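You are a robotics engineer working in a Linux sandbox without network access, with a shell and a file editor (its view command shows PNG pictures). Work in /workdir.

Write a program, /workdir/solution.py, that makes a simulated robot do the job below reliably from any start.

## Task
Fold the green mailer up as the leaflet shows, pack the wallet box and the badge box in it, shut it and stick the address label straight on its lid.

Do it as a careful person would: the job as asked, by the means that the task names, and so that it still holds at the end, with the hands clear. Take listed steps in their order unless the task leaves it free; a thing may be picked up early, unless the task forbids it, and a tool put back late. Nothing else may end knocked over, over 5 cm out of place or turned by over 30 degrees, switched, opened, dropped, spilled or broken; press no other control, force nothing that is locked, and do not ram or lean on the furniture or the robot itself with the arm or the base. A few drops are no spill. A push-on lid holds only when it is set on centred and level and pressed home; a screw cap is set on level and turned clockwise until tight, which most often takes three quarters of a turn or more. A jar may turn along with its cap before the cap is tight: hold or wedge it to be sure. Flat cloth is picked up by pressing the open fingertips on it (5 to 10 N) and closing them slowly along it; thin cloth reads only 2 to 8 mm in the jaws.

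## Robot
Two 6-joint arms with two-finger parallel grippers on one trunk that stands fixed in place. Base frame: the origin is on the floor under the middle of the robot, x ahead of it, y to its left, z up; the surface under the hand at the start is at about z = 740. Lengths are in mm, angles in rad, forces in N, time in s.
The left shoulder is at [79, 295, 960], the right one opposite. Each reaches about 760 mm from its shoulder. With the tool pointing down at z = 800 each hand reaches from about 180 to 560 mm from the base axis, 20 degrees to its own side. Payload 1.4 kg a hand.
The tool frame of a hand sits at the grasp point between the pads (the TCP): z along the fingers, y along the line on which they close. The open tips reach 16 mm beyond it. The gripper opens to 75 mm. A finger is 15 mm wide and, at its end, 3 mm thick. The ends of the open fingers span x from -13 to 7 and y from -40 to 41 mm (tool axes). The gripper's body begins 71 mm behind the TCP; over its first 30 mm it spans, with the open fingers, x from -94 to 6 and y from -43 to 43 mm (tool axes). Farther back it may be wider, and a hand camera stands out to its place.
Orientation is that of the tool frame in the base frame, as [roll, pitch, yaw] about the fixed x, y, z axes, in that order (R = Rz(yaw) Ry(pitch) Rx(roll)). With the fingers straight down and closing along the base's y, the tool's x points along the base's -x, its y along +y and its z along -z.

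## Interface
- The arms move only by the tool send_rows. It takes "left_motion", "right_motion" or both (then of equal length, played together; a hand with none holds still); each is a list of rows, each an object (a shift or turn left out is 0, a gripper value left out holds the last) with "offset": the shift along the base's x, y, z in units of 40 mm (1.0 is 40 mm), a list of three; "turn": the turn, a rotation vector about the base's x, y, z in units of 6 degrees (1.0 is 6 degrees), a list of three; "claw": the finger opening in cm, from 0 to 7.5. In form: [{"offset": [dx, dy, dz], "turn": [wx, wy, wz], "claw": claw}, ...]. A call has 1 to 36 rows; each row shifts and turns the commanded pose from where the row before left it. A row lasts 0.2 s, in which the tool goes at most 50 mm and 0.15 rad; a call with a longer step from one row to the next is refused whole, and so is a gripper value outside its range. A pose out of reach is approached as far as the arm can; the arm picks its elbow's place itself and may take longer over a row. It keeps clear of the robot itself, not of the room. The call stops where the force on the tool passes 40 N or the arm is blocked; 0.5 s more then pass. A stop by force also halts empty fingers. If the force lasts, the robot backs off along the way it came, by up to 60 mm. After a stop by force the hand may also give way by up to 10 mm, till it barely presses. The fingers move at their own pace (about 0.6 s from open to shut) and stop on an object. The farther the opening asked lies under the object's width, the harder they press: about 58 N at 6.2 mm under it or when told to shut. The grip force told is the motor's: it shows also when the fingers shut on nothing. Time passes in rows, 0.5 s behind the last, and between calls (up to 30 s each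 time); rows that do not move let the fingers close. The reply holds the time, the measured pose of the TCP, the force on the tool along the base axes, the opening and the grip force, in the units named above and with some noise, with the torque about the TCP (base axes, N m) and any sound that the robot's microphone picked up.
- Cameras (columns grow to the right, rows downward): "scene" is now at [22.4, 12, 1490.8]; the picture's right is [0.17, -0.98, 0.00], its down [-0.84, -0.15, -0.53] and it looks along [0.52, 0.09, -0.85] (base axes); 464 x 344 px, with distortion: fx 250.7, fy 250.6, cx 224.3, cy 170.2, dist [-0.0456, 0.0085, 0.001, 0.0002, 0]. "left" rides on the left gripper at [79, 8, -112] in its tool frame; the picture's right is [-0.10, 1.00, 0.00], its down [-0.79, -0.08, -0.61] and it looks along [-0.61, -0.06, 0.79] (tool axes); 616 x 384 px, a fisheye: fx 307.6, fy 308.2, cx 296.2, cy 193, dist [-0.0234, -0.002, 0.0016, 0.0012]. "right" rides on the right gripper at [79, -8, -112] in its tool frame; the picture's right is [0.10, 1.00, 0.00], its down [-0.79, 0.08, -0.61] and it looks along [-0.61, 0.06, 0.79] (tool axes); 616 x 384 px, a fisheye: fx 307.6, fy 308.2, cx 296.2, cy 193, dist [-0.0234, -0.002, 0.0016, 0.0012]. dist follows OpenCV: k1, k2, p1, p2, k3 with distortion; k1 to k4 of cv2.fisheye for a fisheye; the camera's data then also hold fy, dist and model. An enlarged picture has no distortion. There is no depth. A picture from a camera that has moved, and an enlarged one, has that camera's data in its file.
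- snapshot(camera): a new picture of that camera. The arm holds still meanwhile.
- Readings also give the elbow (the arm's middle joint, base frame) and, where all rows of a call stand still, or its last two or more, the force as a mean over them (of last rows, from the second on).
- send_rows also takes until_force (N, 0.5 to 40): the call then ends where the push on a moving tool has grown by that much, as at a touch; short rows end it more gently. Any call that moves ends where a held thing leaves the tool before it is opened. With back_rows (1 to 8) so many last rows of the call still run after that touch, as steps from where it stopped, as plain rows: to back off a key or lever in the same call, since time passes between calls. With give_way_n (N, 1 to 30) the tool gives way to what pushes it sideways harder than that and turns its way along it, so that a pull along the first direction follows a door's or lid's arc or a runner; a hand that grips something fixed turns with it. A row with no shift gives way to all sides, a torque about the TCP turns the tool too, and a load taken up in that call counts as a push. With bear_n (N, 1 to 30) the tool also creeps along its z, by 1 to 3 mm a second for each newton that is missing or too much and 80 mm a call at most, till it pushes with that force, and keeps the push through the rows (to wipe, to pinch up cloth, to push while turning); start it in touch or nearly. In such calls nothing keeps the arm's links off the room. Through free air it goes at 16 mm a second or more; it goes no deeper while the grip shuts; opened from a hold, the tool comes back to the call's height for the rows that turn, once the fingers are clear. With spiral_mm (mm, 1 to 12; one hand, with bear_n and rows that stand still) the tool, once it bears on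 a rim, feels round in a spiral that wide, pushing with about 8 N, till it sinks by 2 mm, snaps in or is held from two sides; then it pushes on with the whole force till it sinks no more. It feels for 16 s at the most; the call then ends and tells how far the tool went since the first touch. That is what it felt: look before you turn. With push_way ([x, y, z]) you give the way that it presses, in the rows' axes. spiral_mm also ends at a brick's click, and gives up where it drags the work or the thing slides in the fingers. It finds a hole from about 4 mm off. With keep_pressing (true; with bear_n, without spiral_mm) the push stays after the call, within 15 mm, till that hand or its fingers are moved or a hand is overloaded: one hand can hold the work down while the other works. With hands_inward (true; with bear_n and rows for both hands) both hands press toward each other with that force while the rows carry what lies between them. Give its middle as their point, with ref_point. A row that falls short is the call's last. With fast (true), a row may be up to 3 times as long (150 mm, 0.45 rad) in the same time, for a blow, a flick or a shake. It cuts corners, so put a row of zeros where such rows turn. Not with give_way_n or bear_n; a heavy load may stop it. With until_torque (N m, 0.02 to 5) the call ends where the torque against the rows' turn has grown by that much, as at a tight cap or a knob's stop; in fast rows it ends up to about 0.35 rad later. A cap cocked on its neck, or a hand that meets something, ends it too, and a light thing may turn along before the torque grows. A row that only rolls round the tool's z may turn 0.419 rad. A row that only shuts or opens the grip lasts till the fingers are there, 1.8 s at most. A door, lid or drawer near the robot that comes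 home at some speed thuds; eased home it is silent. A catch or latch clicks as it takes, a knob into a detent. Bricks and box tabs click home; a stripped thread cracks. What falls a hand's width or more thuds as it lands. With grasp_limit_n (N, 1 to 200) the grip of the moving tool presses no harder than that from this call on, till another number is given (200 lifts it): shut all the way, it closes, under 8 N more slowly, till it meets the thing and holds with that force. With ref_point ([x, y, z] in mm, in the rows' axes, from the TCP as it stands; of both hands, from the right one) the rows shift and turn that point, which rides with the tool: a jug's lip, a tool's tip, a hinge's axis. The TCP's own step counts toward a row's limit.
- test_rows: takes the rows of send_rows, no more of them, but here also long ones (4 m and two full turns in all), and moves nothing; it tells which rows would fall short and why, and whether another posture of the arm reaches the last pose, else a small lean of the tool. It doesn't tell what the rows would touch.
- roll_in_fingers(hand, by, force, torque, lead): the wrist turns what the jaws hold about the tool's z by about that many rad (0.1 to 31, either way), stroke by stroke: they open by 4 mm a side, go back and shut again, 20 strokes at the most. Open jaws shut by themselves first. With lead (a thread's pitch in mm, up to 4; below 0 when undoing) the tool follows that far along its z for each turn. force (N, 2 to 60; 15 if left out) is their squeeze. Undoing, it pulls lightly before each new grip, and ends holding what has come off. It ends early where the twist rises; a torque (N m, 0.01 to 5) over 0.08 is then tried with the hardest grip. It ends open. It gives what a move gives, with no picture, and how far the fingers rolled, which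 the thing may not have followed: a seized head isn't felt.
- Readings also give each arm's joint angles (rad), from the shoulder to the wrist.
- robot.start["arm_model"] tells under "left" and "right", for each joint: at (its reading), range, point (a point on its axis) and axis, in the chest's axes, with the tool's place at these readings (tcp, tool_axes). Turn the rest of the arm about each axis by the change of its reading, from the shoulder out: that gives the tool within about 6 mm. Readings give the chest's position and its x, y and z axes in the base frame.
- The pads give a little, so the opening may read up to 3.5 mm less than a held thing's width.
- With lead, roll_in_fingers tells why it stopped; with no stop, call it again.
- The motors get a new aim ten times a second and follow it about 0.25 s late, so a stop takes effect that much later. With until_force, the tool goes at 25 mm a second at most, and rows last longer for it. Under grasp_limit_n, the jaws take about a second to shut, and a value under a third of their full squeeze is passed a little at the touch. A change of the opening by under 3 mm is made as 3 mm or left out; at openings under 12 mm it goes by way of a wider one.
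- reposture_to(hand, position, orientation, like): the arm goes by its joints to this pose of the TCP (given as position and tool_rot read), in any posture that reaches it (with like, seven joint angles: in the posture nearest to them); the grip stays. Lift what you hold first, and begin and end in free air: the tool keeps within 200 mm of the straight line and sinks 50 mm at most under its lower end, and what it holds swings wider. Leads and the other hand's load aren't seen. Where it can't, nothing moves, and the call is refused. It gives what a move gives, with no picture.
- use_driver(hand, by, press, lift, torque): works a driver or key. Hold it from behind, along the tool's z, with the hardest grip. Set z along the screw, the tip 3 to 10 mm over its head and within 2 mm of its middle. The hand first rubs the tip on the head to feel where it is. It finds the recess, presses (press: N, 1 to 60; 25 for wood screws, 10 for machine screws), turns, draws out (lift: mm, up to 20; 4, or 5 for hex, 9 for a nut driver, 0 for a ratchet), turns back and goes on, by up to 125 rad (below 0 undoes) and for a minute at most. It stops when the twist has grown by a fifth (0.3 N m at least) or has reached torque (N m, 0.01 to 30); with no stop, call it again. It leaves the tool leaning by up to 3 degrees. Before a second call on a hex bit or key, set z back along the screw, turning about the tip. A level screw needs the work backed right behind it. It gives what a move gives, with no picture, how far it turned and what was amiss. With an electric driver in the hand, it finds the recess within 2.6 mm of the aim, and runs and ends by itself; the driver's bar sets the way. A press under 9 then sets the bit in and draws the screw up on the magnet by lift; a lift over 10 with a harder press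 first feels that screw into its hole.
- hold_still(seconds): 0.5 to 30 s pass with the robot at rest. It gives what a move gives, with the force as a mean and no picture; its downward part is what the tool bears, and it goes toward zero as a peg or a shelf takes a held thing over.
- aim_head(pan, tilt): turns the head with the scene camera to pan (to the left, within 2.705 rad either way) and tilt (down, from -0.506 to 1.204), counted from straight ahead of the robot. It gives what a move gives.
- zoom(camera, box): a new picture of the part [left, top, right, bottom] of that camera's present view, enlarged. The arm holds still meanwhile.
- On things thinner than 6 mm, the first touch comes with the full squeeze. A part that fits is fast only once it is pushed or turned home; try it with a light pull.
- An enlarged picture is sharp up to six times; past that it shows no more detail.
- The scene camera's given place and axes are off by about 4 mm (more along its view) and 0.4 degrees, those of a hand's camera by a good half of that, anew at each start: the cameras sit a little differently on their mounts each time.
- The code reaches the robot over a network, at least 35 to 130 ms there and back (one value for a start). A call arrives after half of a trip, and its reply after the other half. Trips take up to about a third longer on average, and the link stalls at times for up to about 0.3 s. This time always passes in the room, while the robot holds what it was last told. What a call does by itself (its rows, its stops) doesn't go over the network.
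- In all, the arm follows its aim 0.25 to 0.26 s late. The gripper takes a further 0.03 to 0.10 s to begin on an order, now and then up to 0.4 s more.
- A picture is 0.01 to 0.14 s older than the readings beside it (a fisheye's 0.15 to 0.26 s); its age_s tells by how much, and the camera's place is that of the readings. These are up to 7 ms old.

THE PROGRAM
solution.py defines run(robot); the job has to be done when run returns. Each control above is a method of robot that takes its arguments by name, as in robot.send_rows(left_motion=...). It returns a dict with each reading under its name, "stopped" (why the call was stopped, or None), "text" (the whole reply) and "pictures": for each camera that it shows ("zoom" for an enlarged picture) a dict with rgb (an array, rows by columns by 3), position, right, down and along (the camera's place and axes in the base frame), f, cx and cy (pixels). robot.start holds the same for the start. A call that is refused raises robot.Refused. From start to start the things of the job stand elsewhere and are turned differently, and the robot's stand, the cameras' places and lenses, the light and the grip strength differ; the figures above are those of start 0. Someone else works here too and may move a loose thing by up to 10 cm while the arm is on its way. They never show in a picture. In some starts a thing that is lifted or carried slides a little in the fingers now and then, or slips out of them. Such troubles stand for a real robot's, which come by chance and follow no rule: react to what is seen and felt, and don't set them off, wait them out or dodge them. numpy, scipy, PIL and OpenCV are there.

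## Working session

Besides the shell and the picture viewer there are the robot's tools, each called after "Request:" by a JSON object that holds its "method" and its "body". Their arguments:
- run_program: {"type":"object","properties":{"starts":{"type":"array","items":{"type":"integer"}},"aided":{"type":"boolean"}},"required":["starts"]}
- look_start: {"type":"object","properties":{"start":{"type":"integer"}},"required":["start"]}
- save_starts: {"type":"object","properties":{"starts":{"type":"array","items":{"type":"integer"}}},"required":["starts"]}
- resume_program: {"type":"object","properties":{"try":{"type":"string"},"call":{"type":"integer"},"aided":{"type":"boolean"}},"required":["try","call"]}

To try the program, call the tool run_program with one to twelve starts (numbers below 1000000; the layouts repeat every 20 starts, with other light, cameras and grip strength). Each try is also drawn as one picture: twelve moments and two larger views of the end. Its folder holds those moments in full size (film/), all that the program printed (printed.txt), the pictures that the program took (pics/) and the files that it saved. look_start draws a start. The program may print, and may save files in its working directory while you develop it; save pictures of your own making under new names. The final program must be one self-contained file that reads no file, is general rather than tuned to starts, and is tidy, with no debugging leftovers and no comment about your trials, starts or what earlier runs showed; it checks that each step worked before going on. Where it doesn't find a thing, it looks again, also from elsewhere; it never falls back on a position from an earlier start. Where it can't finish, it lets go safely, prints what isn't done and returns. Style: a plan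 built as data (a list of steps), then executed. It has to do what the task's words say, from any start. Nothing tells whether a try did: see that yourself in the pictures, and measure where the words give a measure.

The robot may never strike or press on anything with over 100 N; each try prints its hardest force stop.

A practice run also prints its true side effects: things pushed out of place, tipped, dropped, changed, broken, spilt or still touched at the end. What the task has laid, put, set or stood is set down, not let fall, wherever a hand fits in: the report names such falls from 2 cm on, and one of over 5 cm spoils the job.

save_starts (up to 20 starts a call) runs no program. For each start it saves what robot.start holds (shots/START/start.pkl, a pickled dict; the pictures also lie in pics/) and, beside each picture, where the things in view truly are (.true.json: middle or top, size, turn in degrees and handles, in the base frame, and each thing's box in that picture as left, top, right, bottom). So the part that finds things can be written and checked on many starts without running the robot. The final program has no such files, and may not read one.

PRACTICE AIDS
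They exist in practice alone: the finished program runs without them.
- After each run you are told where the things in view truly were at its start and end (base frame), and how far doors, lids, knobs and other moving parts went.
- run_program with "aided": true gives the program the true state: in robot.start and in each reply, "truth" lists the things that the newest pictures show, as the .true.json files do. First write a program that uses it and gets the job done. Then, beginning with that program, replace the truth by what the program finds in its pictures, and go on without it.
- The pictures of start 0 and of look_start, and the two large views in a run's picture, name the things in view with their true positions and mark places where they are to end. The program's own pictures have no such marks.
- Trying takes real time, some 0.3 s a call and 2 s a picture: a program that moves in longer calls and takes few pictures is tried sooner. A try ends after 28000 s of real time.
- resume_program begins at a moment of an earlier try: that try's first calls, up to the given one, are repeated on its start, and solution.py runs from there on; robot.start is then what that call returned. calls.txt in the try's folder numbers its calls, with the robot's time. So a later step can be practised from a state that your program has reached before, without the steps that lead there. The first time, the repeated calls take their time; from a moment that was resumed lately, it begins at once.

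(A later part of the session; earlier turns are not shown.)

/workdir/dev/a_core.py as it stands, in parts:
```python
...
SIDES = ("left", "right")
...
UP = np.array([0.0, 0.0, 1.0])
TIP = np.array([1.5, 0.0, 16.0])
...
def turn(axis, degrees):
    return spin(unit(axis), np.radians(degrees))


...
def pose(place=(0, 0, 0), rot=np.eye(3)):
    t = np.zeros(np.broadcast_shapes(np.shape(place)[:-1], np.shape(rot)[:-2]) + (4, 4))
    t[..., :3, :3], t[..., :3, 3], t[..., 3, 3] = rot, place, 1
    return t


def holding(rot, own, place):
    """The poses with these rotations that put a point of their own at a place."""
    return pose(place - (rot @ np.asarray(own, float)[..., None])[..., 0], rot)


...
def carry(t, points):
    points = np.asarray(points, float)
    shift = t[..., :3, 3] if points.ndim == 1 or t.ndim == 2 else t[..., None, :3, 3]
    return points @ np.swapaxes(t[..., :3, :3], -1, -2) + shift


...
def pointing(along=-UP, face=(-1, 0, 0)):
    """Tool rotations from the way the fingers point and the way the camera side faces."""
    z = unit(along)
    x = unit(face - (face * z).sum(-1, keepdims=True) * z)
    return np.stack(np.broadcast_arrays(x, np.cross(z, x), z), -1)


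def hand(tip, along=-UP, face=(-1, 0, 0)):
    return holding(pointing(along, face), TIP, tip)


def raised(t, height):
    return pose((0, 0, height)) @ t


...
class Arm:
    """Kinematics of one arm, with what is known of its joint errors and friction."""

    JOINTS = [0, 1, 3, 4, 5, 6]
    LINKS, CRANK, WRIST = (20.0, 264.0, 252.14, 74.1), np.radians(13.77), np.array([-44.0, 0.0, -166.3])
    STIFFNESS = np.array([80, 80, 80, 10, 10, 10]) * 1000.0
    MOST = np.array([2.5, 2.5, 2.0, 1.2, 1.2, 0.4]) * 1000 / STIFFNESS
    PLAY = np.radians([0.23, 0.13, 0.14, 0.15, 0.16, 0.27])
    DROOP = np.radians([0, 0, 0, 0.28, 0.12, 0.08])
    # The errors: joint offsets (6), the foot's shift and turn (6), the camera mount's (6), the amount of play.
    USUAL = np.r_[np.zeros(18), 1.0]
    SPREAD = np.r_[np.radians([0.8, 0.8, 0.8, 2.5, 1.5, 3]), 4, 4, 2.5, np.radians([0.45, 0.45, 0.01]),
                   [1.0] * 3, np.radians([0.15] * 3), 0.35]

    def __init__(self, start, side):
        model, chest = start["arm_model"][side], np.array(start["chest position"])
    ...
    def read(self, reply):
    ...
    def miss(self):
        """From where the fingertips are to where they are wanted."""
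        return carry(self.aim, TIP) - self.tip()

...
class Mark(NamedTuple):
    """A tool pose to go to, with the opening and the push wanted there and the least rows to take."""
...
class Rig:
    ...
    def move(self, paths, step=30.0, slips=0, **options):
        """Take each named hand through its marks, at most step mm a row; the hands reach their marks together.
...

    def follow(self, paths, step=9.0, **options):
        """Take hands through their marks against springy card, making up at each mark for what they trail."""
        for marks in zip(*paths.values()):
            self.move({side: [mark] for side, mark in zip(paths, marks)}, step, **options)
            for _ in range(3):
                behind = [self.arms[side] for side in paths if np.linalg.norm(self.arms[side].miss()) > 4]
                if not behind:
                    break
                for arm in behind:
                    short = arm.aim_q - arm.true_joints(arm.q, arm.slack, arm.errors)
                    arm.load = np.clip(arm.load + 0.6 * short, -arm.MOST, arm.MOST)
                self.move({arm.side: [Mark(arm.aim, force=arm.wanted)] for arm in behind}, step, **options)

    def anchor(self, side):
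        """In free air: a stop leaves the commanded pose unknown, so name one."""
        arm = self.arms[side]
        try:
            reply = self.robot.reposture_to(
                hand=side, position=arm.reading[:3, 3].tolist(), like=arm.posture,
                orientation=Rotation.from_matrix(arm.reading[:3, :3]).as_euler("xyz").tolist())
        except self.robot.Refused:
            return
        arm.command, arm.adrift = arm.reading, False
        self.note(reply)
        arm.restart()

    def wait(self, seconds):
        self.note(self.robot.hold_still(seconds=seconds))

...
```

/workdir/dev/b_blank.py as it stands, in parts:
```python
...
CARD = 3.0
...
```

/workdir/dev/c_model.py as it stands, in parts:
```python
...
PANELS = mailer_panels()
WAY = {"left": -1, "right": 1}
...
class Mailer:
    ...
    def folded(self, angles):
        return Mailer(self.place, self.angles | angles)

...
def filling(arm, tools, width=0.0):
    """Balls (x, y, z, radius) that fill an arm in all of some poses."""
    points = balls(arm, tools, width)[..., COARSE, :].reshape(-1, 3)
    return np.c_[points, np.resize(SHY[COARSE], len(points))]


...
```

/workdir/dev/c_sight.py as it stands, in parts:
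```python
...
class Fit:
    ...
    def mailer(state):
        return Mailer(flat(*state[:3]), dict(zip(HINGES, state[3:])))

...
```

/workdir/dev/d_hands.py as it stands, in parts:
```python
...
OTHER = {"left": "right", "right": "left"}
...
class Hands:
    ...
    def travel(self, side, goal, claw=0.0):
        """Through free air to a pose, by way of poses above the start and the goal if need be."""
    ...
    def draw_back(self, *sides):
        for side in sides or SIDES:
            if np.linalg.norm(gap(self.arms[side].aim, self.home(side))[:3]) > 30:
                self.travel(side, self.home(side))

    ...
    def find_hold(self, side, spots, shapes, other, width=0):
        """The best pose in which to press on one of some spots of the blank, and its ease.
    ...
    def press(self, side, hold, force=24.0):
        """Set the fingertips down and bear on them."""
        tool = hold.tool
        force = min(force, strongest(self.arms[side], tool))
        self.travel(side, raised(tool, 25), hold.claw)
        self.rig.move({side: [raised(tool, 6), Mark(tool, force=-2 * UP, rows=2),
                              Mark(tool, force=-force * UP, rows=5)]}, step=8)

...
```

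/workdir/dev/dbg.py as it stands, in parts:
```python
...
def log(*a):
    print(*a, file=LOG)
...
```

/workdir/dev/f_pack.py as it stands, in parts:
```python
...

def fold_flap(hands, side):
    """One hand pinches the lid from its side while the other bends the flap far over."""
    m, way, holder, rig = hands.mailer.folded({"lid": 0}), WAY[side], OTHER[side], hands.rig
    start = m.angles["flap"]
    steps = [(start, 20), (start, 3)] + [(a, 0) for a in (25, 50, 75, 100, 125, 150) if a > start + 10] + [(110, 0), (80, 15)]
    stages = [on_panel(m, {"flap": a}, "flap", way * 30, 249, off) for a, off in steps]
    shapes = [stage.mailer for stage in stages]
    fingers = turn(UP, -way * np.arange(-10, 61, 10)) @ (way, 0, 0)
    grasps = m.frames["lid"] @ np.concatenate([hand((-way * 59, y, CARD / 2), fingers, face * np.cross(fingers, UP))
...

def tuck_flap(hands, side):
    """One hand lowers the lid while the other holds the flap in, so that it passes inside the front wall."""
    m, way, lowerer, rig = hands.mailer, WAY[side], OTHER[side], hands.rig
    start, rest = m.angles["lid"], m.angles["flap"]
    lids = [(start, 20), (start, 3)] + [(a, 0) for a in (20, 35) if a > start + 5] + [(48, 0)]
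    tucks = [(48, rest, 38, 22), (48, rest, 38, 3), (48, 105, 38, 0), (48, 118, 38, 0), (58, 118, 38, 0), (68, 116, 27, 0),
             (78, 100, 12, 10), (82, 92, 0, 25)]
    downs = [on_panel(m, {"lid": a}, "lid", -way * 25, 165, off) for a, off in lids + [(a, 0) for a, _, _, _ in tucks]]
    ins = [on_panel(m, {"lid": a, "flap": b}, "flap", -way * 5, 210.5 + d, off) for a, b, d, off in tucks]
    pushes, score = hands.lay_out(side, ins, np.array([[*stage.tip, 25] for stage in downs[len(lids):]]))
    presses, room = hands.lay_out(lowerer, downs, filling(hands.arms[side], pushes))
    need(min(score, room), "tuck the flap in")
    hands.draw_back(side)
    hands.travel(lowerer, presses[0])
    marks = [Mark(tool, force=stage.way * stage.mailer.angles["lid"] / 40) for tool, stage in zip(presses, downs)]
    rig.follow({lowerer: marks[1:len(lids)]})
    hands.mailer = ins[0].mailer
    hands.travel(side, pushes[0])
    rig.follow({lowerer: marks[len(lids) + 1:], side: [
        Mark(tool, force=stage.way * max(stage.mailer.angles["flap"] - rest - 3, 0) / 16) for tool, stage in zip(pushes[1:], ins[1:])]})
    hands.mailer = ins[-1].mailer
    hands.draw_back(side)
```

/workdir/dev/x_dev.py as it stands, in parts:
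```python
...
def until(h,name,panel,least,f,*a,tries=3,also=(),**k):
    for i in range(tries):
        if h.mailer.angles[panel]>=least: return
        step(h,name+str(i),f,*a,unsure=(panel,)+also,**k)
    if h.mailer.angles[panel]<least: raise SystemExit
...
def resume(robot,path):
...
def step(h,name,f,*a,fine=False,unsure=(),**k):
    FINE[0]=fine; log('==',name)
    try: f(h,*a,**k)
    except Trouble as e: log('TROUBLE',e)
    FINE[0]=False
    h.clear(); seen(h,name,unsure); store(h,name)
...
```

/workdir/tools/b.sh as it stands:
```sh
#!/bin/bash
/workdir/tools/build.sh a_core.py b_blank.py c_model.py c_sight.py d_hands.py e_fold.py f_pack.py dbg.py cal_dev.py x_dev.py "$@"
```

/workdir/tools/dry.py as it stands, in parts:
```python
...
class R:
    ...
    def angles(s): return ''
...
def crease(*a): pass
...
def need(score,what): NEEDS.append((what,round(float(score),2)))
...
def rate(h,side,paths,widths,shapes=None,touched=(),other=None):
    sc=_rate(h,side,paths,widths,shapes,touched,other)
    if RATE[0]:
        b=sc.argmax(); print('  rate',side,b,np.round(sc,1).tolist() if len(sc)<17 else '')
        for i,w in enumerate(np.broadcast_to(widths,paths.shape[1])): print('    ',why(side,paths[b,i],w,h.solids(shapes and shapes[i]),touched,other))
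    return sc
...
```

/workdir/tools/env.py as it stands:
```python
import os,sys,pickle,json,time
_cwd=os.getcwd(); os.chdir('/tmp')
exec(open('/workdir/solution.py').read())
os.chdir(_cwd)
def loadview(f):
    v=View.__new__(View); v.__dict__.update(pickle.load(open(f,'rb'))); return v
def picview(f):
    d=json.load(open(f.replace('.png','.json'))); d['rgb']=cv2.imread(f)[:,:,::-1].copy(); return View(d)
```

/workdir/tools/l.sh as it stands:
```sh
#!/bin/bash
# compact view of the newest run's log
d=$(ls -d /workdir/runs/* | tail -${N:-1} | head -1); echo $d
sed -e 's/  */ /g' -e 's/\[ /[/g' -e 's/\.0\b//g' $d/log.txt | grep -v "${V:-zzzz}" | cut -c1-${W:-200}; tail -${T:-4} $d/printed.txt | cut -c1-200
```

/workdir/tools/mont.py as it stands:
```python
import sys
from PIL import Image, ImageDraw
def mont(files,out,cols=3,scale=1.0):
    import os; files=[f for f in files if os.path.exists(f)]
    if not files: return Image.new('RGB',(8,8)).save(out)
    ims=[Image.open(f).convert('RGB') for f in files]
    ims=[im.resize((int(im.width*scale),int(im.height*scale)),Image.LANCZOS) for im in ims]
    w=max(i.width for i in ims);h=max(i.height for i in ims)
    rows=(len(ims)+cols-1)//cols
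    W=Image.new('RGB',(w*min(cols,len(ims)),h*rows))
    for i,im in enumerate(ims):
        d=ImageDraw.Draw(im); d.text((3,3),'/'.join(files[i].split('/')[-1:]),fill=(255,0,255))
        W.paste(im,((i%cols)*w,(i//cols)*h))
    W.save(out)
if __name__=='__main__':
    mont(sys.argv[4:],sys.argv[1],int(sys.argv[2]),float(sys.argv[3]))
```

Request:
{"method": "resume_program", "body": {"try": "075_start14", "call": 354, "aided": true}}

```text
start 14: the program ran to its end; ended at 1273 s after 104 calls; force stops 0; side effects: none; picture: runs/076_start14/film.png
truly, at the start (base frame, mm): green mailer middle [406.0, 57.0, 741.0], turned -88.0 degrees; wallet box middle [450.0, 349.0, 749.0], turned -94.0 degrees; green mailer inside top [410.0, 58.0, 743.0], turned -88.0 degrees; badge box middle [563.0, 351.0, 748.0], turned -160.0 degrees; address label middle [511.0, -311.0, 815.0], turned -75.0 degrees; green mailer right front ear middle [331.0, -48.0, 741.0], turned to -0.0 degrees (shut 90.0, open 0.0); green mailer front wall middle [326.0, 54.0, 741.0], turned to 0.0 degrees (shut 90.0, open 0.0); green mailer right outer wall middle [410.0, -56.0, 741.0], turned to -0.0 degrees (shut 90.0, open 0.0); green mailer right wall top middle [412.0, -88.0, 741.0], turned to -0.0 degrees (shut 90.0, open 0.0); green mailer right inner wall middle [413.0, -120.0, 741.0], turned to -0.0 degrees (shut 90.0, open 0.0); green mailer right back ear middle [490.0, -42.0, 741.0], turned to 0.0 degrees (shut 90.0, open 0.0); green mailer left front ear middle [323.0, 157.0, 741.0], turned to -0.0 degrees (shut 90.0, open 0.0); green mailer back wall middle [487.0, 60.0, 741.0], turned to -0.0 degrees (shut 90.0, open 0.0); green mailer left outer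 wall middle [402.0, 170.0, 741.0], turned to -0.0 degrees (shut 90.0, open 0.0); green mailer left wall top middle [401.0, 203.0, 741.0], turned to -0.0 degrees (shut 90.0, open 0.0); green mailer right lid wing middle [570.0, -30.0, 741.0], turned to 0.0 degrees (shut 90.0, open 0.0)
truly, at the end (base frame, mm): green mailer middle [449.0, 81.0, 741.0], turned -86.0 degrees; wallet box middle [426.0, 73.0, 752.0], turned -86.0 degrees; green mailer inside top [453.0, 81.0, 743.0], turned -86.0 degrees; badge box middle [424.0, 48.0, 769.0], turned 94.0 degrees; address label middle [511.0, -311.0, 815.0], turned -75.0 degrees; green mailer left lid wing middle [483.0, 162.0, 853.0], turned to 71.9 degrees (shut 90.0, open 0.0); label feeder middle [550.0, -301.0, 777.0], turned -75.0 degrees; green mailer left wall top middle [443.0, 161.0, 800.0], turned to 94.6 degrees (shut 90.0, open 0.0); green mailer left outer wall middle [442.0, 164.0, 771.0], turned to 89.5 degrees (shut 90.0, open 0.0); green mailer left inner wall middle [443.0, 157.0, 771.0], turned to 84.7 degrees (shut 90.0, open 0.0); green mailer tuck flap middle [499.0, 85.0, 917.0], turned to 53.8 degrees (shut 90.0, open 0.0); green mailer front wall middle [397.0, 77.0, 771.0], turned to 89.1 degrees (shut 90.0, open 0.0); green mailer lid middle [509.0, 85.0, 850.0], turned to -8.3 degrees (shut 90.0, open 0.0); hanger bar middle [525.0, -696.0, 746.0], turned 180.0 degrees; green mailer back wall middle [501.0, 85.0, 771.0], turned to 89.2 degrees (shut 90.0, open 0.0)
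truly, parts that move: green mailer right front ear turns from 90 (shut) to 0 (open) degrees: -0 at the start, -0 to 89.5 on the way, 89.4 at the end; green mailer front wall turns from 90 (shut) to 0 (open) degrees: 0 at the start, 0 to 89.5 on the way, 89.1 at the end; green mailer right outer wall turns from 90 (shut) to 0 (open) degrees: -0 at the start, -0 to 89.6 on the way, 89.5 at the end; green mailer right wall top turns from 90 (shut) to 0 (open) degrees: -0 at the start, -0 to 85.7 on the way, 85.7 at the end; green mailer right inner wall turns from 90 (shut) to 0 (open) degrees: -0 at the start, -0 to 98.8 on the way, 93.6 at the end; green mailer right back ear turns from 90 (shut) to 0 (open) degrees: 0 at the start, 0 to 0 on the way, 0 at the end; green mailer left front ear turns from 90 (shut) to 0 (open) degrees: -0 at the start, -0 to -0 on the way, -0 at the end; green mailer back wall turns from 90 (shut) to 0 (open) degrees: -0 at the start, -0 to 91.3 on the way, 89.2 at the end
```

```bash
cd /workdir; V='settl\|carry' W=130 tools/l.sh | sed -e 's/ \(FW\|BW\|LBE\|LFE\|RFE\|RBE\|LOW\|ROW\|LWT\|RWT\|LIW\|RIW\)=[0-9()?]*//g'; d=$(ls -d runs/* | tail -1); python3 tools/mont.py /tmp/m.png 3 0.8 $d/flap.png $d/wr.png $d/wl.png
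```

```text
/workdir/runs/076_start14
== flap
 need fold the flap 0.74 cpu 0.8
357 fold_ l -60,57,110 m1,-2,0 f1,0,0 w36 LLW=2 M=[432,36,742]-96 t0
358 fold_ l -59,56,107 m0,-1,3 f0,0,0 w2 L=-0 LLW=1 M=[435,36,742]-96
359 fold_ l -60,57,107 m1,-1,3 f1,0,-5 w2 
361 follo r 31,66,201 m-1,0,-2 f0,0,-1 w0 LLW=0 M=[435,35,742]-96 TF=0
362 follo r 31,56,194 m-1,-10,4 f1,-1,0 w0 M=[434,36,742]-97 TF=8
363 follo r 32,53,193 m-2,-7,4 f1,-2,0 w0 L=0 LLW=1 M=[433,37,742]-98
364 follo r 31,53,194 m-1,-7,3 f1,-2,1 w0 
365 follo r 31,50,194 m-1,-4,3 f1,-3,1 w0 TF=10
366 follo r 31,43,193 m-1,-11,-3 f1,-4,-1 w0 L=1 LLW=2 M=[432,38,742]-99 TF=14
367 follo r 31,40,194 m-1,-8,-3 f1,-4,-1 w0 M=[431,38,742]-99 TF=15
368 follo r 31,38,194 m-1,-6,-4 f1,-5,0 w0 M=[431,39,741]-100
369 follo r 31,36,194 m-1,-4,-4 f0,-5,0 w0 LLW=3 M=[430,39,741]-100 TF=16
370 follo r 30,25,189 m0,-4,-11 f0,-4,-3 w0 M=[430,39,742]-100 TF=38
371 follo r 30,24,187 m0,-2,-10 f-1,-4,-4 w0 TF=42
372 follo r 30,21,183 m0,1,-6 f-1,-4,-4 w0 M=[430,39,741]-100 TF=50
373 follo r 30,19,182 m0,2,-4 f-1,-4,-5 w0 TF=54
374 follo r 30,-5,155 m0,23,6 f-1,-1,-3 w0 LLW=2 M=[432,37,742]-98 TF=97
375 follo r 32,-8,151 m-2,26,10 f0,1,-1 w0 L=-0 M=[433,37,742]-98 TF=98
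376 follo r 33,-5,149 m-3,23,12 f-1,2,-1 w0 LLW=1 M=[434,35,742]-97 TF=99 t1
377 follo r 35,3,148 m-5,15,13 f-1,3,-1 w0 LLW=-0 M=[437,33,743]-95 TF=100 t2
378 follo r 36,16,129 m-6,5,15 f-1,3,-1 w0 L=1 LLW=-1 M=[439,32,745]-93 TF=118 t4
379 follo r 36,16,133 m-6,5,12 f0,3,0 w0 M=[440,32,745]-93 TF=114
380 follo r 36,17,138 m-6,4,6 f-1,3,0 w0 LLW=-2 M=[442,32,745]-92 TF=108
381 follo r 36,18,139 m-6,3,6 f-1,3,1 w0 M=[442,32,746]-92 TF=107 t5
382 follo r 32,30,137 m-2,1,-6 f-3,5,0 w0 L=4 LLW=-3 M=[448,34,748]-90 TF=111 t7
383 follo r 32,31,133 m-2,0,-2 f-3,5,0 w0 TF=115
385 fold_ r 32,19,150 m-2,0,3 f1,0,1 w0 LLW=-2 M=[445,36,747]-92 TF=80 t6
386 fold_ r 31,22,183 m-1,1,5 f1,0,2 w0 L=2 LLW=-1 M=[443,37,745]-93 TF=60 t4
388 fold_ l -61,59,108 m2,-4,2 f1,0,0 w2 L=-1 LLW=-0 M=[440,35,742]-95 t0
389 fold_ l -61,59,107 m2,-4,3 f1,0,0 w36 M=[440,35,741]-95
390 fold_ l -121,58,184 m1,0,-1 f0,0,0 w36 
SEEN F=58 [441. 31.] -95 [4
saved flap at call 393
== wr
 need fold the right wing 1.05 cpu 5.9
397 follo r 106,69,105 m0,3,5 f0,0,0 w10
398 follo r 106,71,106 m0,1,4 f1,0,1 w10 
399 follo r 106,49,109 m-1,-4,1 f-1,-1,0 w14 L=6 RLW=8
400 follo r 106,47,109 m-1,-1,1 f-1,-1,0 w14 RLW=9
401 follo r 101,47,111 m-6,-7,-1 f-3,-1,-1 w30 L=10 RLW=17
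402 follo r 98,44,111 m-3,-4,-1 f-3,-2,-1 w30 RLW=25
403 follo r 96,41,109 m-1,-1,1 f-3,-2,-1 w30 RLW=32
404 follo r 79,32,109 m3,6,1 f-2,-1,0 w42 L=3 RLW=80
405 follo r 79,31,109 m3,7,1 f-1,0,0 w42 L=2
406 follo r 79,35,112 m3,4,-2 f0,0,0 w42 RLW=81
407 follo r 78,34,113 m5,5,-3 f-1,0,1 w42 RLW=80
408 follo r 72,44,111 m-5,-4,-1 f-4,0,-1 w45 L=0 RLW=94
409 follo r 65,41,111 m2,-2,-1 f-2,0,-1 w45 RLW=109 TF=60
410 follo r 45,45,112 m2,-5,-2 f-2,0,0 w42 L=-1 RLW=139
411 follo r 45,46,113 m2,-6,-3 f-2,0,-1 w42 
412 follo r 45,45,113 m2,-5,-3 f-1,0,-1 w42 
413 follo r 45,42,111 m2,-1,-1 f-1,0,0 w42 RLW=135
414 follo r 28,39,110 m0,1,0 f-1,1,0 w39 RLW=146
415 fold_ r 24,43,111 m4,-3,-1 f0,0,0 w31 L=-3 RLW=153
417 fold_ r 24,43,110 m3,-2,0 f0,0,0 w48 L=-2 RLW=143
418 fold_ r 68,37,108 m-1,0,2 f1,0,0 w48 L=-1 M=[440,35,741]-96 RLW=98
419 fold_ r 102,34,106 m0,3,4 f1,0,0 w48 RLW=91
421 clear l -32,-15,67 m2,0,5 f-1,-2,3 w0 LLW=-0 TF=60
SEEN F=58 RW=91 [441. 31.] 
saved wr at call 423
== wl
 need fold the left wing 1.08 cpu 11.1
428 follo l -107,71,103 m0,2,7 f0,0,0 w10
429 follo l -108,75,111 m1,-2,-1 f0,0,0 w10 
430 follo l -106,48,106 m-1,-2,4 f-1,-1,1 w14 L=4 LLW=14 M=[440,35,741]-95
431 follo l -105,47,107 m-1,-1,3 f-1,-1,1 w14 L=5
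432 follo l -104,48,111 m5,-7,-1 f2,0,0 w30 L=7 LLW=22
433 follo l -101,45,111 m3,-4,-1 f2,-1,0 w30 LLW=29
434 follo l -101,44,111 m2,-3,-1 f2,-2,0 w30 LLW=30
435 follo l -85,38,110 m-1,2,0 f2,0,0 w42 L=4 LLW=73
436 follo l -66,33,109 m-5,8,1 f1,0,0 w46 LLW=105
437 follo l -67,35,110 m-5,6,0 f0,0,1 w46 LLW=106
438 follo l -67,36,110 m-5,5,0 f0,0,1 w46 
439 follo l -66,40,113 m-5,0,-2 f0,0,1 w46 L=-0
440 follo l -56,49,113 m5,-8,-3 f1,1,0 w43 L=-2 LLW=131 TF=60
441 follo l -53,46,112 m1,-5,-2 f1,0,0 w43 LLW=132
442 follo l -50,44,113 m-1,-3,-3 f1,0,0 w43 
443 follo l -50,43,113 m-1,-1,-2 f1,0,0 w43 LLW=131
444 follo l -30,43,113 m-1,-1,-3 f0,1,0 w40 LLW=145
445 fold_ l -29,41,111 m-3,0,-1 f0,0,0 w29 LLW=149
447 fold_ l -29,40,111 m-3,1,0 f0,0,0 w48 L=-1 LLW=135
448 fold_ l -58,33,112 m-14,6,-1 f-4,0,2 w46 L=-2 LLW=115 M=[440,50,741]-99 RLW=91
449 fold_ l -90,33,111 m-17,6,-1 f-5,0,1 w46 M=[443,82,741]-99 RLW=81
 ! 450 ['stopped in row 13 (left hand): the held thing left the tool; the commanded pose is now the measured one']
451 clear r 17,-49,49 m-13,8,14 f-1,-1,2 w0 L=-9 LLW=71 M=[442,97,778]-81 RLW=32 t47
453 trave r 466,-107,215 m-12,3,5 f-1,1,8 w0 L=-8 M=[449,81,741]-86 RLW=36 TF=53 t0
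SEEN L=-0(-8) F=47(54) LW=72 R
saved wl at call 458
```

View /tmp/m.png

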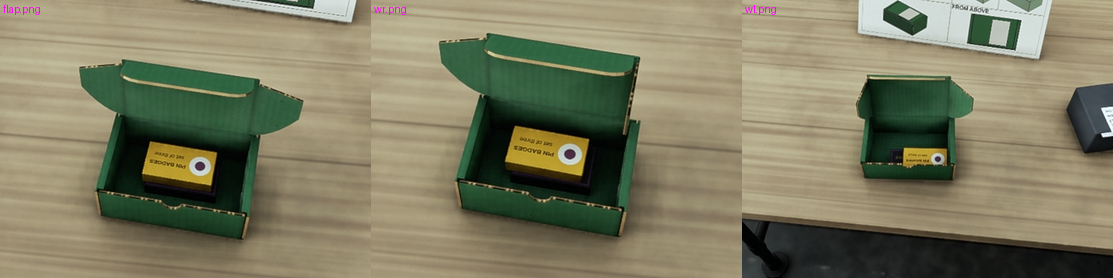

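```bash
cd /workdir; python3 - <<'E'
s=open('dev/a_core.py').read()
a=s.index("    def follow("); b=s.index("    def anchor(")
s=s[:a]+'''    def follow(self, paths, step=9.0, **options):
        """Push springy card through marks, harder or softer than they say as a hand trails or leads."""
        more = dict.fromkeys(paths, 0.0)
        for marks in zip(*paths.values()):
            marks = dict(zip(paths, marks))
            ways = {side: np.asarray(mark.force) / (np.linalg.norm(mark.force) + 1e-9) for side, mark in marks.items()}
            for _ in range(4):
                self.move({side: [mark._replace(force=mark.force + more[side] * ways[side])]
                           for side, mark in marks.items()}, step, **options)
                trails = {side: self.arms[side].miss() @ ways[side] for side in paths}
                for side, trail in trails.items():
                    more[side] = np.clip(more[side] + 0.13 * trail, -np.linalg.norm(marks[side].force), 4)
                if max(trails.values()) < 4:
                    break

'''+s[b:]
s=s.replace("    MOST = np.array([2.5, 2.5, 2.0, 1.2, 1.2, 0.4]) * 1000 / STIFFNESS\n","")
open('dev/a_core.py','w').write(s)
s=open('dev/f_pack.py').read()
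a=s.index("def fold_flap"); b=s.index("def tuck_flap")
s=s[:a]+'''def pinch_lid(hands, side, shapes, other):
    """Hold the upright lid by reaching over its flat wing."""
    way = WAY[side]
    fingers = turn(UP, way * np.arange(-10, 61, 10)) @ (-way, 0, 0)
    grasps = np.concatenate([hand((way * 59, y, CARD / 2), fingers, face * np.cross(fingers, UP))
                             for face in (1, -1) for y in (145, 160, 172)])
    paths = np.stack([shapes[0].frames["lid"] @ grasps @ pose((0, 0, -d)) for d in (95, 45, 0, 0)], 1)
    scores = hands.rate(side, paths, [36, 36, 36, 3], shapes[:1] * 3 + [shapes[-4]], ("lid", f"{side} wing"), other)
    need(scores.max(), "hold the lid")
    outside, _, grasp, _ = paths[scores.argmax()]
    hands.travel(side, outside, 36)
    hands.rig.move({side: [grasp, Mark(grasp, 0, rows=5), Mark(grasp, force=-6 * UP, rows=4)]}, step=12, grasp_limit_n=50)
    return [Mark(grasp, rows=3), Mark(grasp, 36, rows=4), outside]


# The front fingertip's way round the crease of a wing or the flap: outward and forward of the crease, the opening,
# the fold's angle and the push for each 100 mm of crease.
TAB_IN = [(37, 10, 10, 20, 2.4), (33, 20, 20, 37, 2.8), (25, 29, 32, 55, 2.6), (14, 35, 42, 73, 2.2), (0, 36, 46, 93, 2),
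          (-20, 33, 43, 123, 1.8), (-38, 31, 39, 140, 1.5)]
TAB_OUT = [(-38, 27, 30, 150, 0), (-38, 65, 72, 100, 0), (30, 65, 72, 90, 0)]


def fold_tab(hands, side, tab):
    """Funnel a wing or the flap between the jaws, one finger behind the lid, and squeeze it toward the lid."""
    m, rig, holder = hands.mailer.folded({"lid": min(hands.mailer.angles["lid"], 6)}), hands.rig, OTHER[side]
    _, _, at, out = PANELS[tab]
    start, along, length = m.angles[tab], np.cross(out, UP), 1.5 if tab == "flap" else 0.9
    first = [(*(turn(UP, start) @ (r, -off, 0))[:2], 10, start, 0) for r, off in ((60, 30), (38, 14))]
    moments = np.array(first + [moment for moment in TAB_IN if moment[3] > start + 8] + TAB_OUT)
    shapes, widths = [m.folded({tab: angle}) for angle in moments[:, 3]], moments[:, 2]
    places = carry(m.frames["lid"], at + (WAY[side] * 15 * (tab == "flap"), 0, 0) + moments[:, :2] @ (out, UP))
    fingers = turn(UP, np.arange(-45, 46, 7.5)) @ -out
    rots = m.frames["lid"][:3, :3] @ np.concatenate([turn(along, slant) @ pointing(fingers, face * np.cross(fingers, UP))
                                                     for slant in (0, -12, 12) for face in (1, -1)])
    forward = rots[:, None, :, 1] * np.sign(rots[:, None, :, 1] @ m.way(UP, "lid"))[..., None]
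    paths = holding(rots[:, None], TIP, places - forward * widths[:, None] / 2)
    scores = hands.rate(side, paths, widths, shapes, (tab, "lid"))
    best = (np.minimum(scores, 1.1) - np.linspace(0, 0.15, len(scores))).argmax()
    need(scores[best], f"fold the {tab}")
    filled = filling(hands.arms[side], paths[best], 45)
    hands.draw_back(side)
    if tab == "flap":
        leave = pinch_lid(hands, holder, shapes, filled)
    else:
        hold, room = hands.find_hold(holder, [(0, 2), (-20, 2), (20, 2)], shapes, filled)
        need(room, "hold the mailer down")
        hands.press(holder, hold, 11)
        leave = [Mark(hold.tool, rows=2), raised(hold.tool, 25)]
    marks = [Mark(tool, width, shape.way(UP, tab) * push * length, gradual=True)
             for tool, width, shape, push in zip(paths[best], widths, shapes, moments[:, 4])]
    hands.travel(side, marks[0].tool, widths[0])
    rig.follow({side: marks[1:-3]}, slips=2, grasp_limit_n=15)
    rig.move({side: [marks[-3]._replace(rows=4)]}, slips=2)
    rig.wait(12)
    rig.move({side: [marks[-2]._replace(rows=5), marks[-1]]}, step=10, slips=2)
    hands.mailer = shapes[-1]
    hands.draw_back(side)
    rig.move({holder: leave}, step=15)


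'''+s[b:]
open('dev/f_pack.py','w').write(s)
E
cat > dev/e32.py <<'E'
def run(robot):
  try:
    h=resume(robot,'075_start14/b')
    until(h,'flap','flap',80,fold_tab,'right','flap',tries=1,fine=True,also=('lid',))
    for s in SIDES: until(h,'w'+s[0],s+' wing',84,fold_tab,s,s+' wing',tries=1,fine=True,also=('lid',))
    step(h,'tuck',tuck_flap,'right',fine=True,unsure=('flap','lid'))
  except SystemExit: log('gave up')
E
tools/b.sh e32.py; python3 tools/dry.py '
for p in ((430,35,-95),(380,0,-90),(350,0,-90),(400,50,-75),(400,0,-105)): print(p,[T(fold_tab,G(p),s,"flap") for s in SIDES],[T(fold_tab,G(p,flap=90),s,s+" wing") for s in SIDES])
RATE[0]=True;T(fold_tab,G((430,35,-95)),"right","flap")'
cat > tools/m.sh <<'E'
#!/bin/bash
# newest log without the wall angles
/workdir/tools/l.sh | sed -e 's/ \(FW\|BW\|LBE\|LFE\|RFE\|RBE\|LOW\|ROW\|LWT\|RWT\|LIW\|RIW\)=[-0-9()?]*//g' -e 's/follo //'
E
chmod +x tools/m.sh
```

```text
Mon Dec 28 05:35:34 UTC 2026
(430, 35, -95) [0.44, 1.11] [1.12, 0.72]
(380, 0, -90) [0.99, 0.99] [1.14, 1.14]
(350, 0, -90) [0.87, 0.87] [1.14, 1.21]
(400, 50, -75) [0.98, 0.44] [0.85, 0.64]
(400, 0, -105) [0.44, 0.66] [0.83, 0.04]
  rate right 66 
     lean39 az-19 J4:2.00 flap#2:5.13
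     lean39 az-19 J4:3.11 flap#2:3.65
     lean39 az-19 J4:3.84 flap#1:3.90
     lean39 az-19 J4:4.04 flap#2:4.10
     lean39 az-19 J4:4.23 flap#2:4.28
     lean39 az-19 J4:4.43 flap#2:4.57
     lean39 az-19 right wing#-6:3.78 J4:4.61
     lean39 az-19 right wing#-6:2.27 flap#0:3.88
     lean39 az-19 right wing#-1:1.34 flap#0:2.37
     lean39 az-19 right wing#-1:1.27 flap#0:2.31
     lean39 az-19 right wing#-1:1.66 flap#1:2.73
     lean39 az-19 J4:4.41 lid#15:6.75
  rate left 45 
     lean50 az174 J4:1.11 left wing#4:7.48
     lean50 az174 J4:2.29 left wing#4:4.29
     lean50 az174 left wing#4:1.41 J6:2.38
     lean50 az174 left wing#4:1.41 flap#-37:1.71
```

Request:
{"method": "resume_program", "body": {"try": "075_start14", "call": 354, "aided": true}}

```text
start 14: the program crashed; ended at 1268 s after 84 calls; force stops 0; side effects: none; picture: runs/077_start14/film.png
truly, at the start (base frame, mm): green mailer middle [406.0, 57.0, 741.0], turned -88.0 degrees; wallet box middle [450.0, 349.0, 749.0], turned -94.0 degrees; green mailer inside top [410.0, 58.0, 743.0], turned -88.0 degrees; badge box middle [563.0, 351.0, 748.0], turned -160.0 degrees; address label middle [511.0, -311.0, 815.0], turned -75.0 degrees; green mailer right front ear middle [331.0, -48.0, 741.0], turned to -0.0 degrees (shut 90.0, open 0.0); green mailer front wall middle [326.0, 54.0, 741.0], turned to 0.0 degrees (shut 90.0, open 0.0); green mailer right outer wall middle [410.0, -56.0, 741.0], turned to -0.0 degrees (shut 90.0, open 0.0); green mailer right wall top middle [412.0, -88.0, 741.0], turned to -0.0 degrees (shut 90.0, open 0.0); green mailer right inner wall middle [413.0, -120.0, 741.0], turned to -0.0 degrees (shut 90.0, open 0.0); green mailer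 right back ear middle [490.0, -42.0, 741.0], turned to 0.0 degrees (shut 90.0, open 0.0); green mailer left front ear middle [323.0, 157.0, 741.0], turned to -0.0 degrees (shut 90.0, open 0.0); green mailer back wall middle [487.0, 60.0, 741.0], turned to -0.0 degrees (shut 90.0, open 0.0); green mailer left outer wall middle [402.0, 170.0, 741.0], turned to -0.0 degrees (shut 90.0, open 0.0); green mailer left wall top middle [401.0, 203.0, 741.0], turned to -0.0 degrees (shut 90.0, open 0.0); green mailer right lid wing middle [570.0, -30.0, 741.0], turned to 0.0 degrees (shut 90.0, open 0.0)
truly, at the end (base frame, mm): green mailer middle [384.0, 37.0, 741.0], turned -83.0 degrees; wallet box middle [400.0, 36.0, 752.0], turned -84.0 degrees; green mailer inside top [388.0, 37.0, 743.0], turned -83.0 degrees; badge box middle [403.0, 41.0, 769.0], turned 95.0 degrees; address label middle [511.0, -311.0, 815.0], turned -75.0 degrees; label feeder middle [550.0, -301.0, 777.0], turned -75.0 degrees; green mailer left lid wing middle [402.0, 113.0, 850.0], turned to 85.9 degrees (shut 90.0, open 0.0); green mailer left wall top middle [375.0, 116.0, 800.0], turned to 94.7 degrees (shut 90.0, open 0.0); green mailer left outer wall middle [375.0, 120.0, 771.0], turned to 89.6 degrees (shut 90.0, open 0.0); green mailer left inner wall middle [375.0, 113.0, 771.0], turned to 84.6 degrees (shut 90.0, open 0.0); green mailer tuck flap middle [404.0, 39.0, 900.0], turned to 87.2 degrees (shut 90.0, open 0.0); green mailer right lid wing middle [419.0, -33.0, 850.0], turned to 87.3 degrees (shut 90.0, open 0.0); green mailer right wall top middle [393.0, -43.0, 801.0], turned to 80.5 degrees (shut 90.0, open 0.0); green mailer lid middle [432.0, 42.0, 850.0], turned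 to 1.6 degrees (shut 90.0, open 0.0); green mailer right outer wall middle [394.0, -46.0, 771.0], turned to 89.6 degrees (shut 90.0, open 0.0); green mailer right inner wall middle [393.0, -39.0, 773.0], turned to 98.7 degrees (shut 90.0, open 0.0)
truly, parts that move: green mailer right front ear turns from 90 (shut) to 0 (open) degrees: -0 at the start, -0 to 89.5 on the way, 89.5 at the end; green mailer front wall turns from 90 (shut) to 0 (open) degrees: 0 at the start, 0 to 89.5 on the way, 89.5 at the end; green mailer right outer wall turns from 90 (shut) to 0 (open) degrees: -0 at the start, -0 to 89.6 on the way, 89.6 at the end; green mailer right wall top turns from 90 (shut) to 0 (open) degrees: -0 at the start, -0 to 80.5 on the way, 80.5 at the end; green mailer right inner wall turns from 90 (shut) to 0 (open) degrees: -0 at the start, -0 to 98.8 on the way, 98.7 at the end; green mailer right back ear turns from 90 (shut) to 0 (open) degrees: 0 at the start, 0 to 0 on the way, 0 at the end; green mailer left front ear turns from 90 (shut) to 0 (open) degrees: -0 at the start, -0 to -0 on the way, -0 at the end; green mailer back wall turns from 90 (shut) to 0 (open) degrees: -0 at the start, -0 to 91.3 on the way, 91 at the end
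Traceback (most recent call last):
  File "solution.py", line 1784, in run
    step(h,'tuck',tuck_flap,'right',fine=True,unsure=('flap','lid'))
    ~~~~^^^^^^^^^^^^^^^^^^^^^^^^^^^^^^^^^^^^^^^^^^^^^^^^^^^^^^^^^^^^
  File "solution.py", line 1769, in step
    h.clear(); seen(h,name,unsure); store(h,name)
               ~~~~^^^^^^^^^^^^^^^
  File "solution.py", line 1739, in seen
    z=h.look(unsure); t=R.truth
  File "solution.py", line 993, in look
    raise Trouble("the mailer can't be made out")
sol.Trouble: the mailer can't be made out
```

```bash
cd /workdir; V='settl\|carry\|pinch' W=150 tools/m.sh; d=$(ls -d runs/* | tail -1); python3 tools/mont.py /tmp/m.png 4 0.8 $d/flap0.png $d/wr0.png $d/wl0.png $d/tuck.png
```

```text
/workdir/runs/077_start14
== flap0
 need fold the flap 1.03 cpu 0.5
 need hold the lid 0.99 cpu 0.5
360 r 17,75,194 m-2,-2,4 f0,0,1 w10 
361 r 17,52,192 m-2,-3,6 f0,-3,-1 w10 L=1 LLW=1 M=[432,37,741]-98 TF=12
362 r 17,53,192 m-2,-9,2 f1,-3,-1 w19 LLW=2 M=[431,37,741]-99 TF=13
363 r 17,52,192 m-2,-8,1 f1,-4,-2 w19 
364 r 17,51,192 m-2,-7,2 f1,-5,-2 w19 L=2
365 r 18,49,191 m-3,-5,2 f2,-5,-1 w19 TF=15
366 r 18,50,190 m-3,-9,-4 f1,-4,-4 w32 M=[430,37,741]-100 TF=22
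367 r 18,45,187 m-3,-4,-1 f1,-4,-4 w32 TF=33
368 r 17,42,177 m-2,-2,-2 f-1,-2,-7 w42 L=1 TF=60
369 r 25,34,140 m-10,7,20 f0,1,-4 w45 LLW=1 M=[432,35,742]-98 TF=118
370 r 26,36,129 m-11,6,12 f-2,2,-3 w42 M=[433,34,742]-97 TF=133
371 r 21,46,120 m-6,-3,2 f-2,2,-2 w39 LLW=0 TF=150
372 fold_ r 19,41,120 m-4,0,2 f-1,0,0 w30 M=[434,33,742]-96 TF=148
374 fold_ r 18,27,119 m-3,-2,4 f0,0,1 w72 M=[434,34,742]-96 TF=87
375 fold_ r 17,27,186 m-2,-2,5 f1,0,2 w72
377 fold_ l -53,53,117 m-6,1,5 f0,0,0 w2 
378 fold_ l -55,53,116 m-4,1,6 f0,0,0 w36 M=[434,34,741]-96
379 fold_ l -119,56,192 m-1,-2,3 f0,0,0 w36 
SEEN F=87 [435. 30.] -96 [434, 34, 741] -96
saved flap0 at call 381
== wl0
 need fold the left wing 1.25 cpu 5.2
 need hold the mailer down 0.81 cpu 5.8
385 l -111,69,104 m1,2,7 f0,0,0 w10 M=[435,34,741]-96
386 l -105,41,102 m-3,6,8 f-1,-2,1 w10 L=5 LLW=19
387 l -106,40,102 m1,1,8 f1,-1,0 w20 L=7 LLW=26
388 l -100,39,103 m4,0,7 f2,-1,0 w32 L=4 LLW=44
389 l -88,39,104 m2,-2,6 f2,0,0 w42 L=5 LLW=68 M=[434,34,741]-96
390 l -73,38,104 m2,0,6 f2,0,0 w45 L=0 LLW=96
391 l -50,38,103 m-1,2,7 f0,0,1 w45 L=-1 LLW=127 M=[435,34,741]-96 TF=87
392 l -34,41,104 m1,-1,6 f0,0,0 w39 L=-2 LLW=144
393 fold_ l -31,38,105 m-2,1,5 f0,0,0 w28 LLW=149
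395 fold_ l -32,22,103 m-1,1,6 f-1,0,0 w72 L=-0 LLW=86
396 fold_ l -102,24,107 m0,-1,2 f-1,-1,0 w72
398 fold_ r 1,4,44 m-1,-2,-3 f-1,1,-1 w0 
399 fold_ r 4,2,60 m-4,0,6 f0,-2,2 w0 TF=87
SEEN F=88 LW=86 [436. 29.] -96 [435, 34, 74
saved wl0 at call 401
== wr0
 need fold the right wing 0.72 cpu 10.6
 need hold the mailer down 0.97 cpu 11.4
405 r 111,71,105 m-2,1,5 f0,0,0 w10 M=[436,34,741]-96
406 r 109,46,106 m-1,2,4 f-1,-1,0 w10 L=6 RLW=10
407 r 106,44,107 m-3,-2,3 f-3,-1,-1 w20 L=8 RLW=15
408 r 95,41,107 m-2,-2,3 f-3,-1,-1 w32 L=9 M=[435,34,741]-96 RLW=36
409 r 84,39,108 m-3,-1,2 f-3,-1,-1 w42 L=6 RLW=66
410 r 64,41,113 m3,-2,-3 f-3,1,-1 w46 RLW=108 TF=87
411 r 49,47,113 m-2,-7,-3 f-3,1,-1 w44 L=-1 RLW=138
412 r 31,48,114 m-1,-7,-4 f-3,1,0 w41 RLW=152
413 fold_ r 33,43,110 m-2,-3,0 f-1,0,0 w29 L=-2 RLW=150
415 fold_ r 28,24,107 m-2,-1,3 f-1,1,0 w72 L=-1 RLW=87
416 fold_ r 96,23,106 m-2,0,4 f1,0,1 w72
418 fold_ l -2,2,41 m2,0,1 f0,-1,0 w0 LLW=86
419 fold_ l 0,3,65 m0,-1,3 f-2,-3,3 w0 RLW=87 TF=87
SEEN F=88 LW=87 RW=87 [436. 29.] -97 [435, 34, 
saved wr0 at call 421
== tuck
 need tuck the flap in 0.2 cpu 17.6
423 l -25,65,115 m0,-2,0 f0,-1,0 w0 
424 l -26,44,113 m1,-4,2 f0,0,0 w0 L=2 M=[425,35,741]-94
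425 l -27,25,100 m2,1,10 f0,0,0 w0 L=3 M=[410,37,741]-90
426 l -26,16,93 m1,0,9 f0,0,0 w0 L=2 LLW=85 M=[401,37,741]-88
428 l -27,13,92 m2,3,10 f0,0,0 w0 M=[398,37,741]-87
428 r -3,-54,106 m-2,0,-1 f-1,2,-1 w0 
429 l -27,13,93 m2,2,9 f-1,0,1 w0 L=1
429 r -1,-40,96 m-4,-3,0 f-1,1,-1 w0 
430 l -27,14,93 m2,2,9 f-1,0,1 w0
430 r 0,-31,92 m-5,-6,0 f0,1,0 w0 
431 l -27,10,87 m2,-1,8 f0,0,1 w0 M=[395,37,741]-87
431 r -1,-36,76 m-4,-5,0 f0,0,0 w0 
432 l -26,6,78 m1,-3,7 f-1,0,1 w0 M=[391,37,741]-85
432 r -2,-44,68 m-3,0,3 f0,0,0 w0 
433 l -27,1,69 m2,-2,7 f0,0,0 w0 M=[387,37,741]-84
433 r -3,-65,60 m-2,4,10 f1,-3,3 w0 
434 l -27,2,69 m2,-3,3 f1,0,-1 w0 M=[386,37,741]-84
434 r -4,-78,74 m-1,1,4 f1,-2,1 w0 
    z=h.look(unsure); t=R.truth
  File "solution.py", line 993, in look
    raise Trouble("the mailer can't be made out")
sol.Trouble: the mailer can't be made out
```

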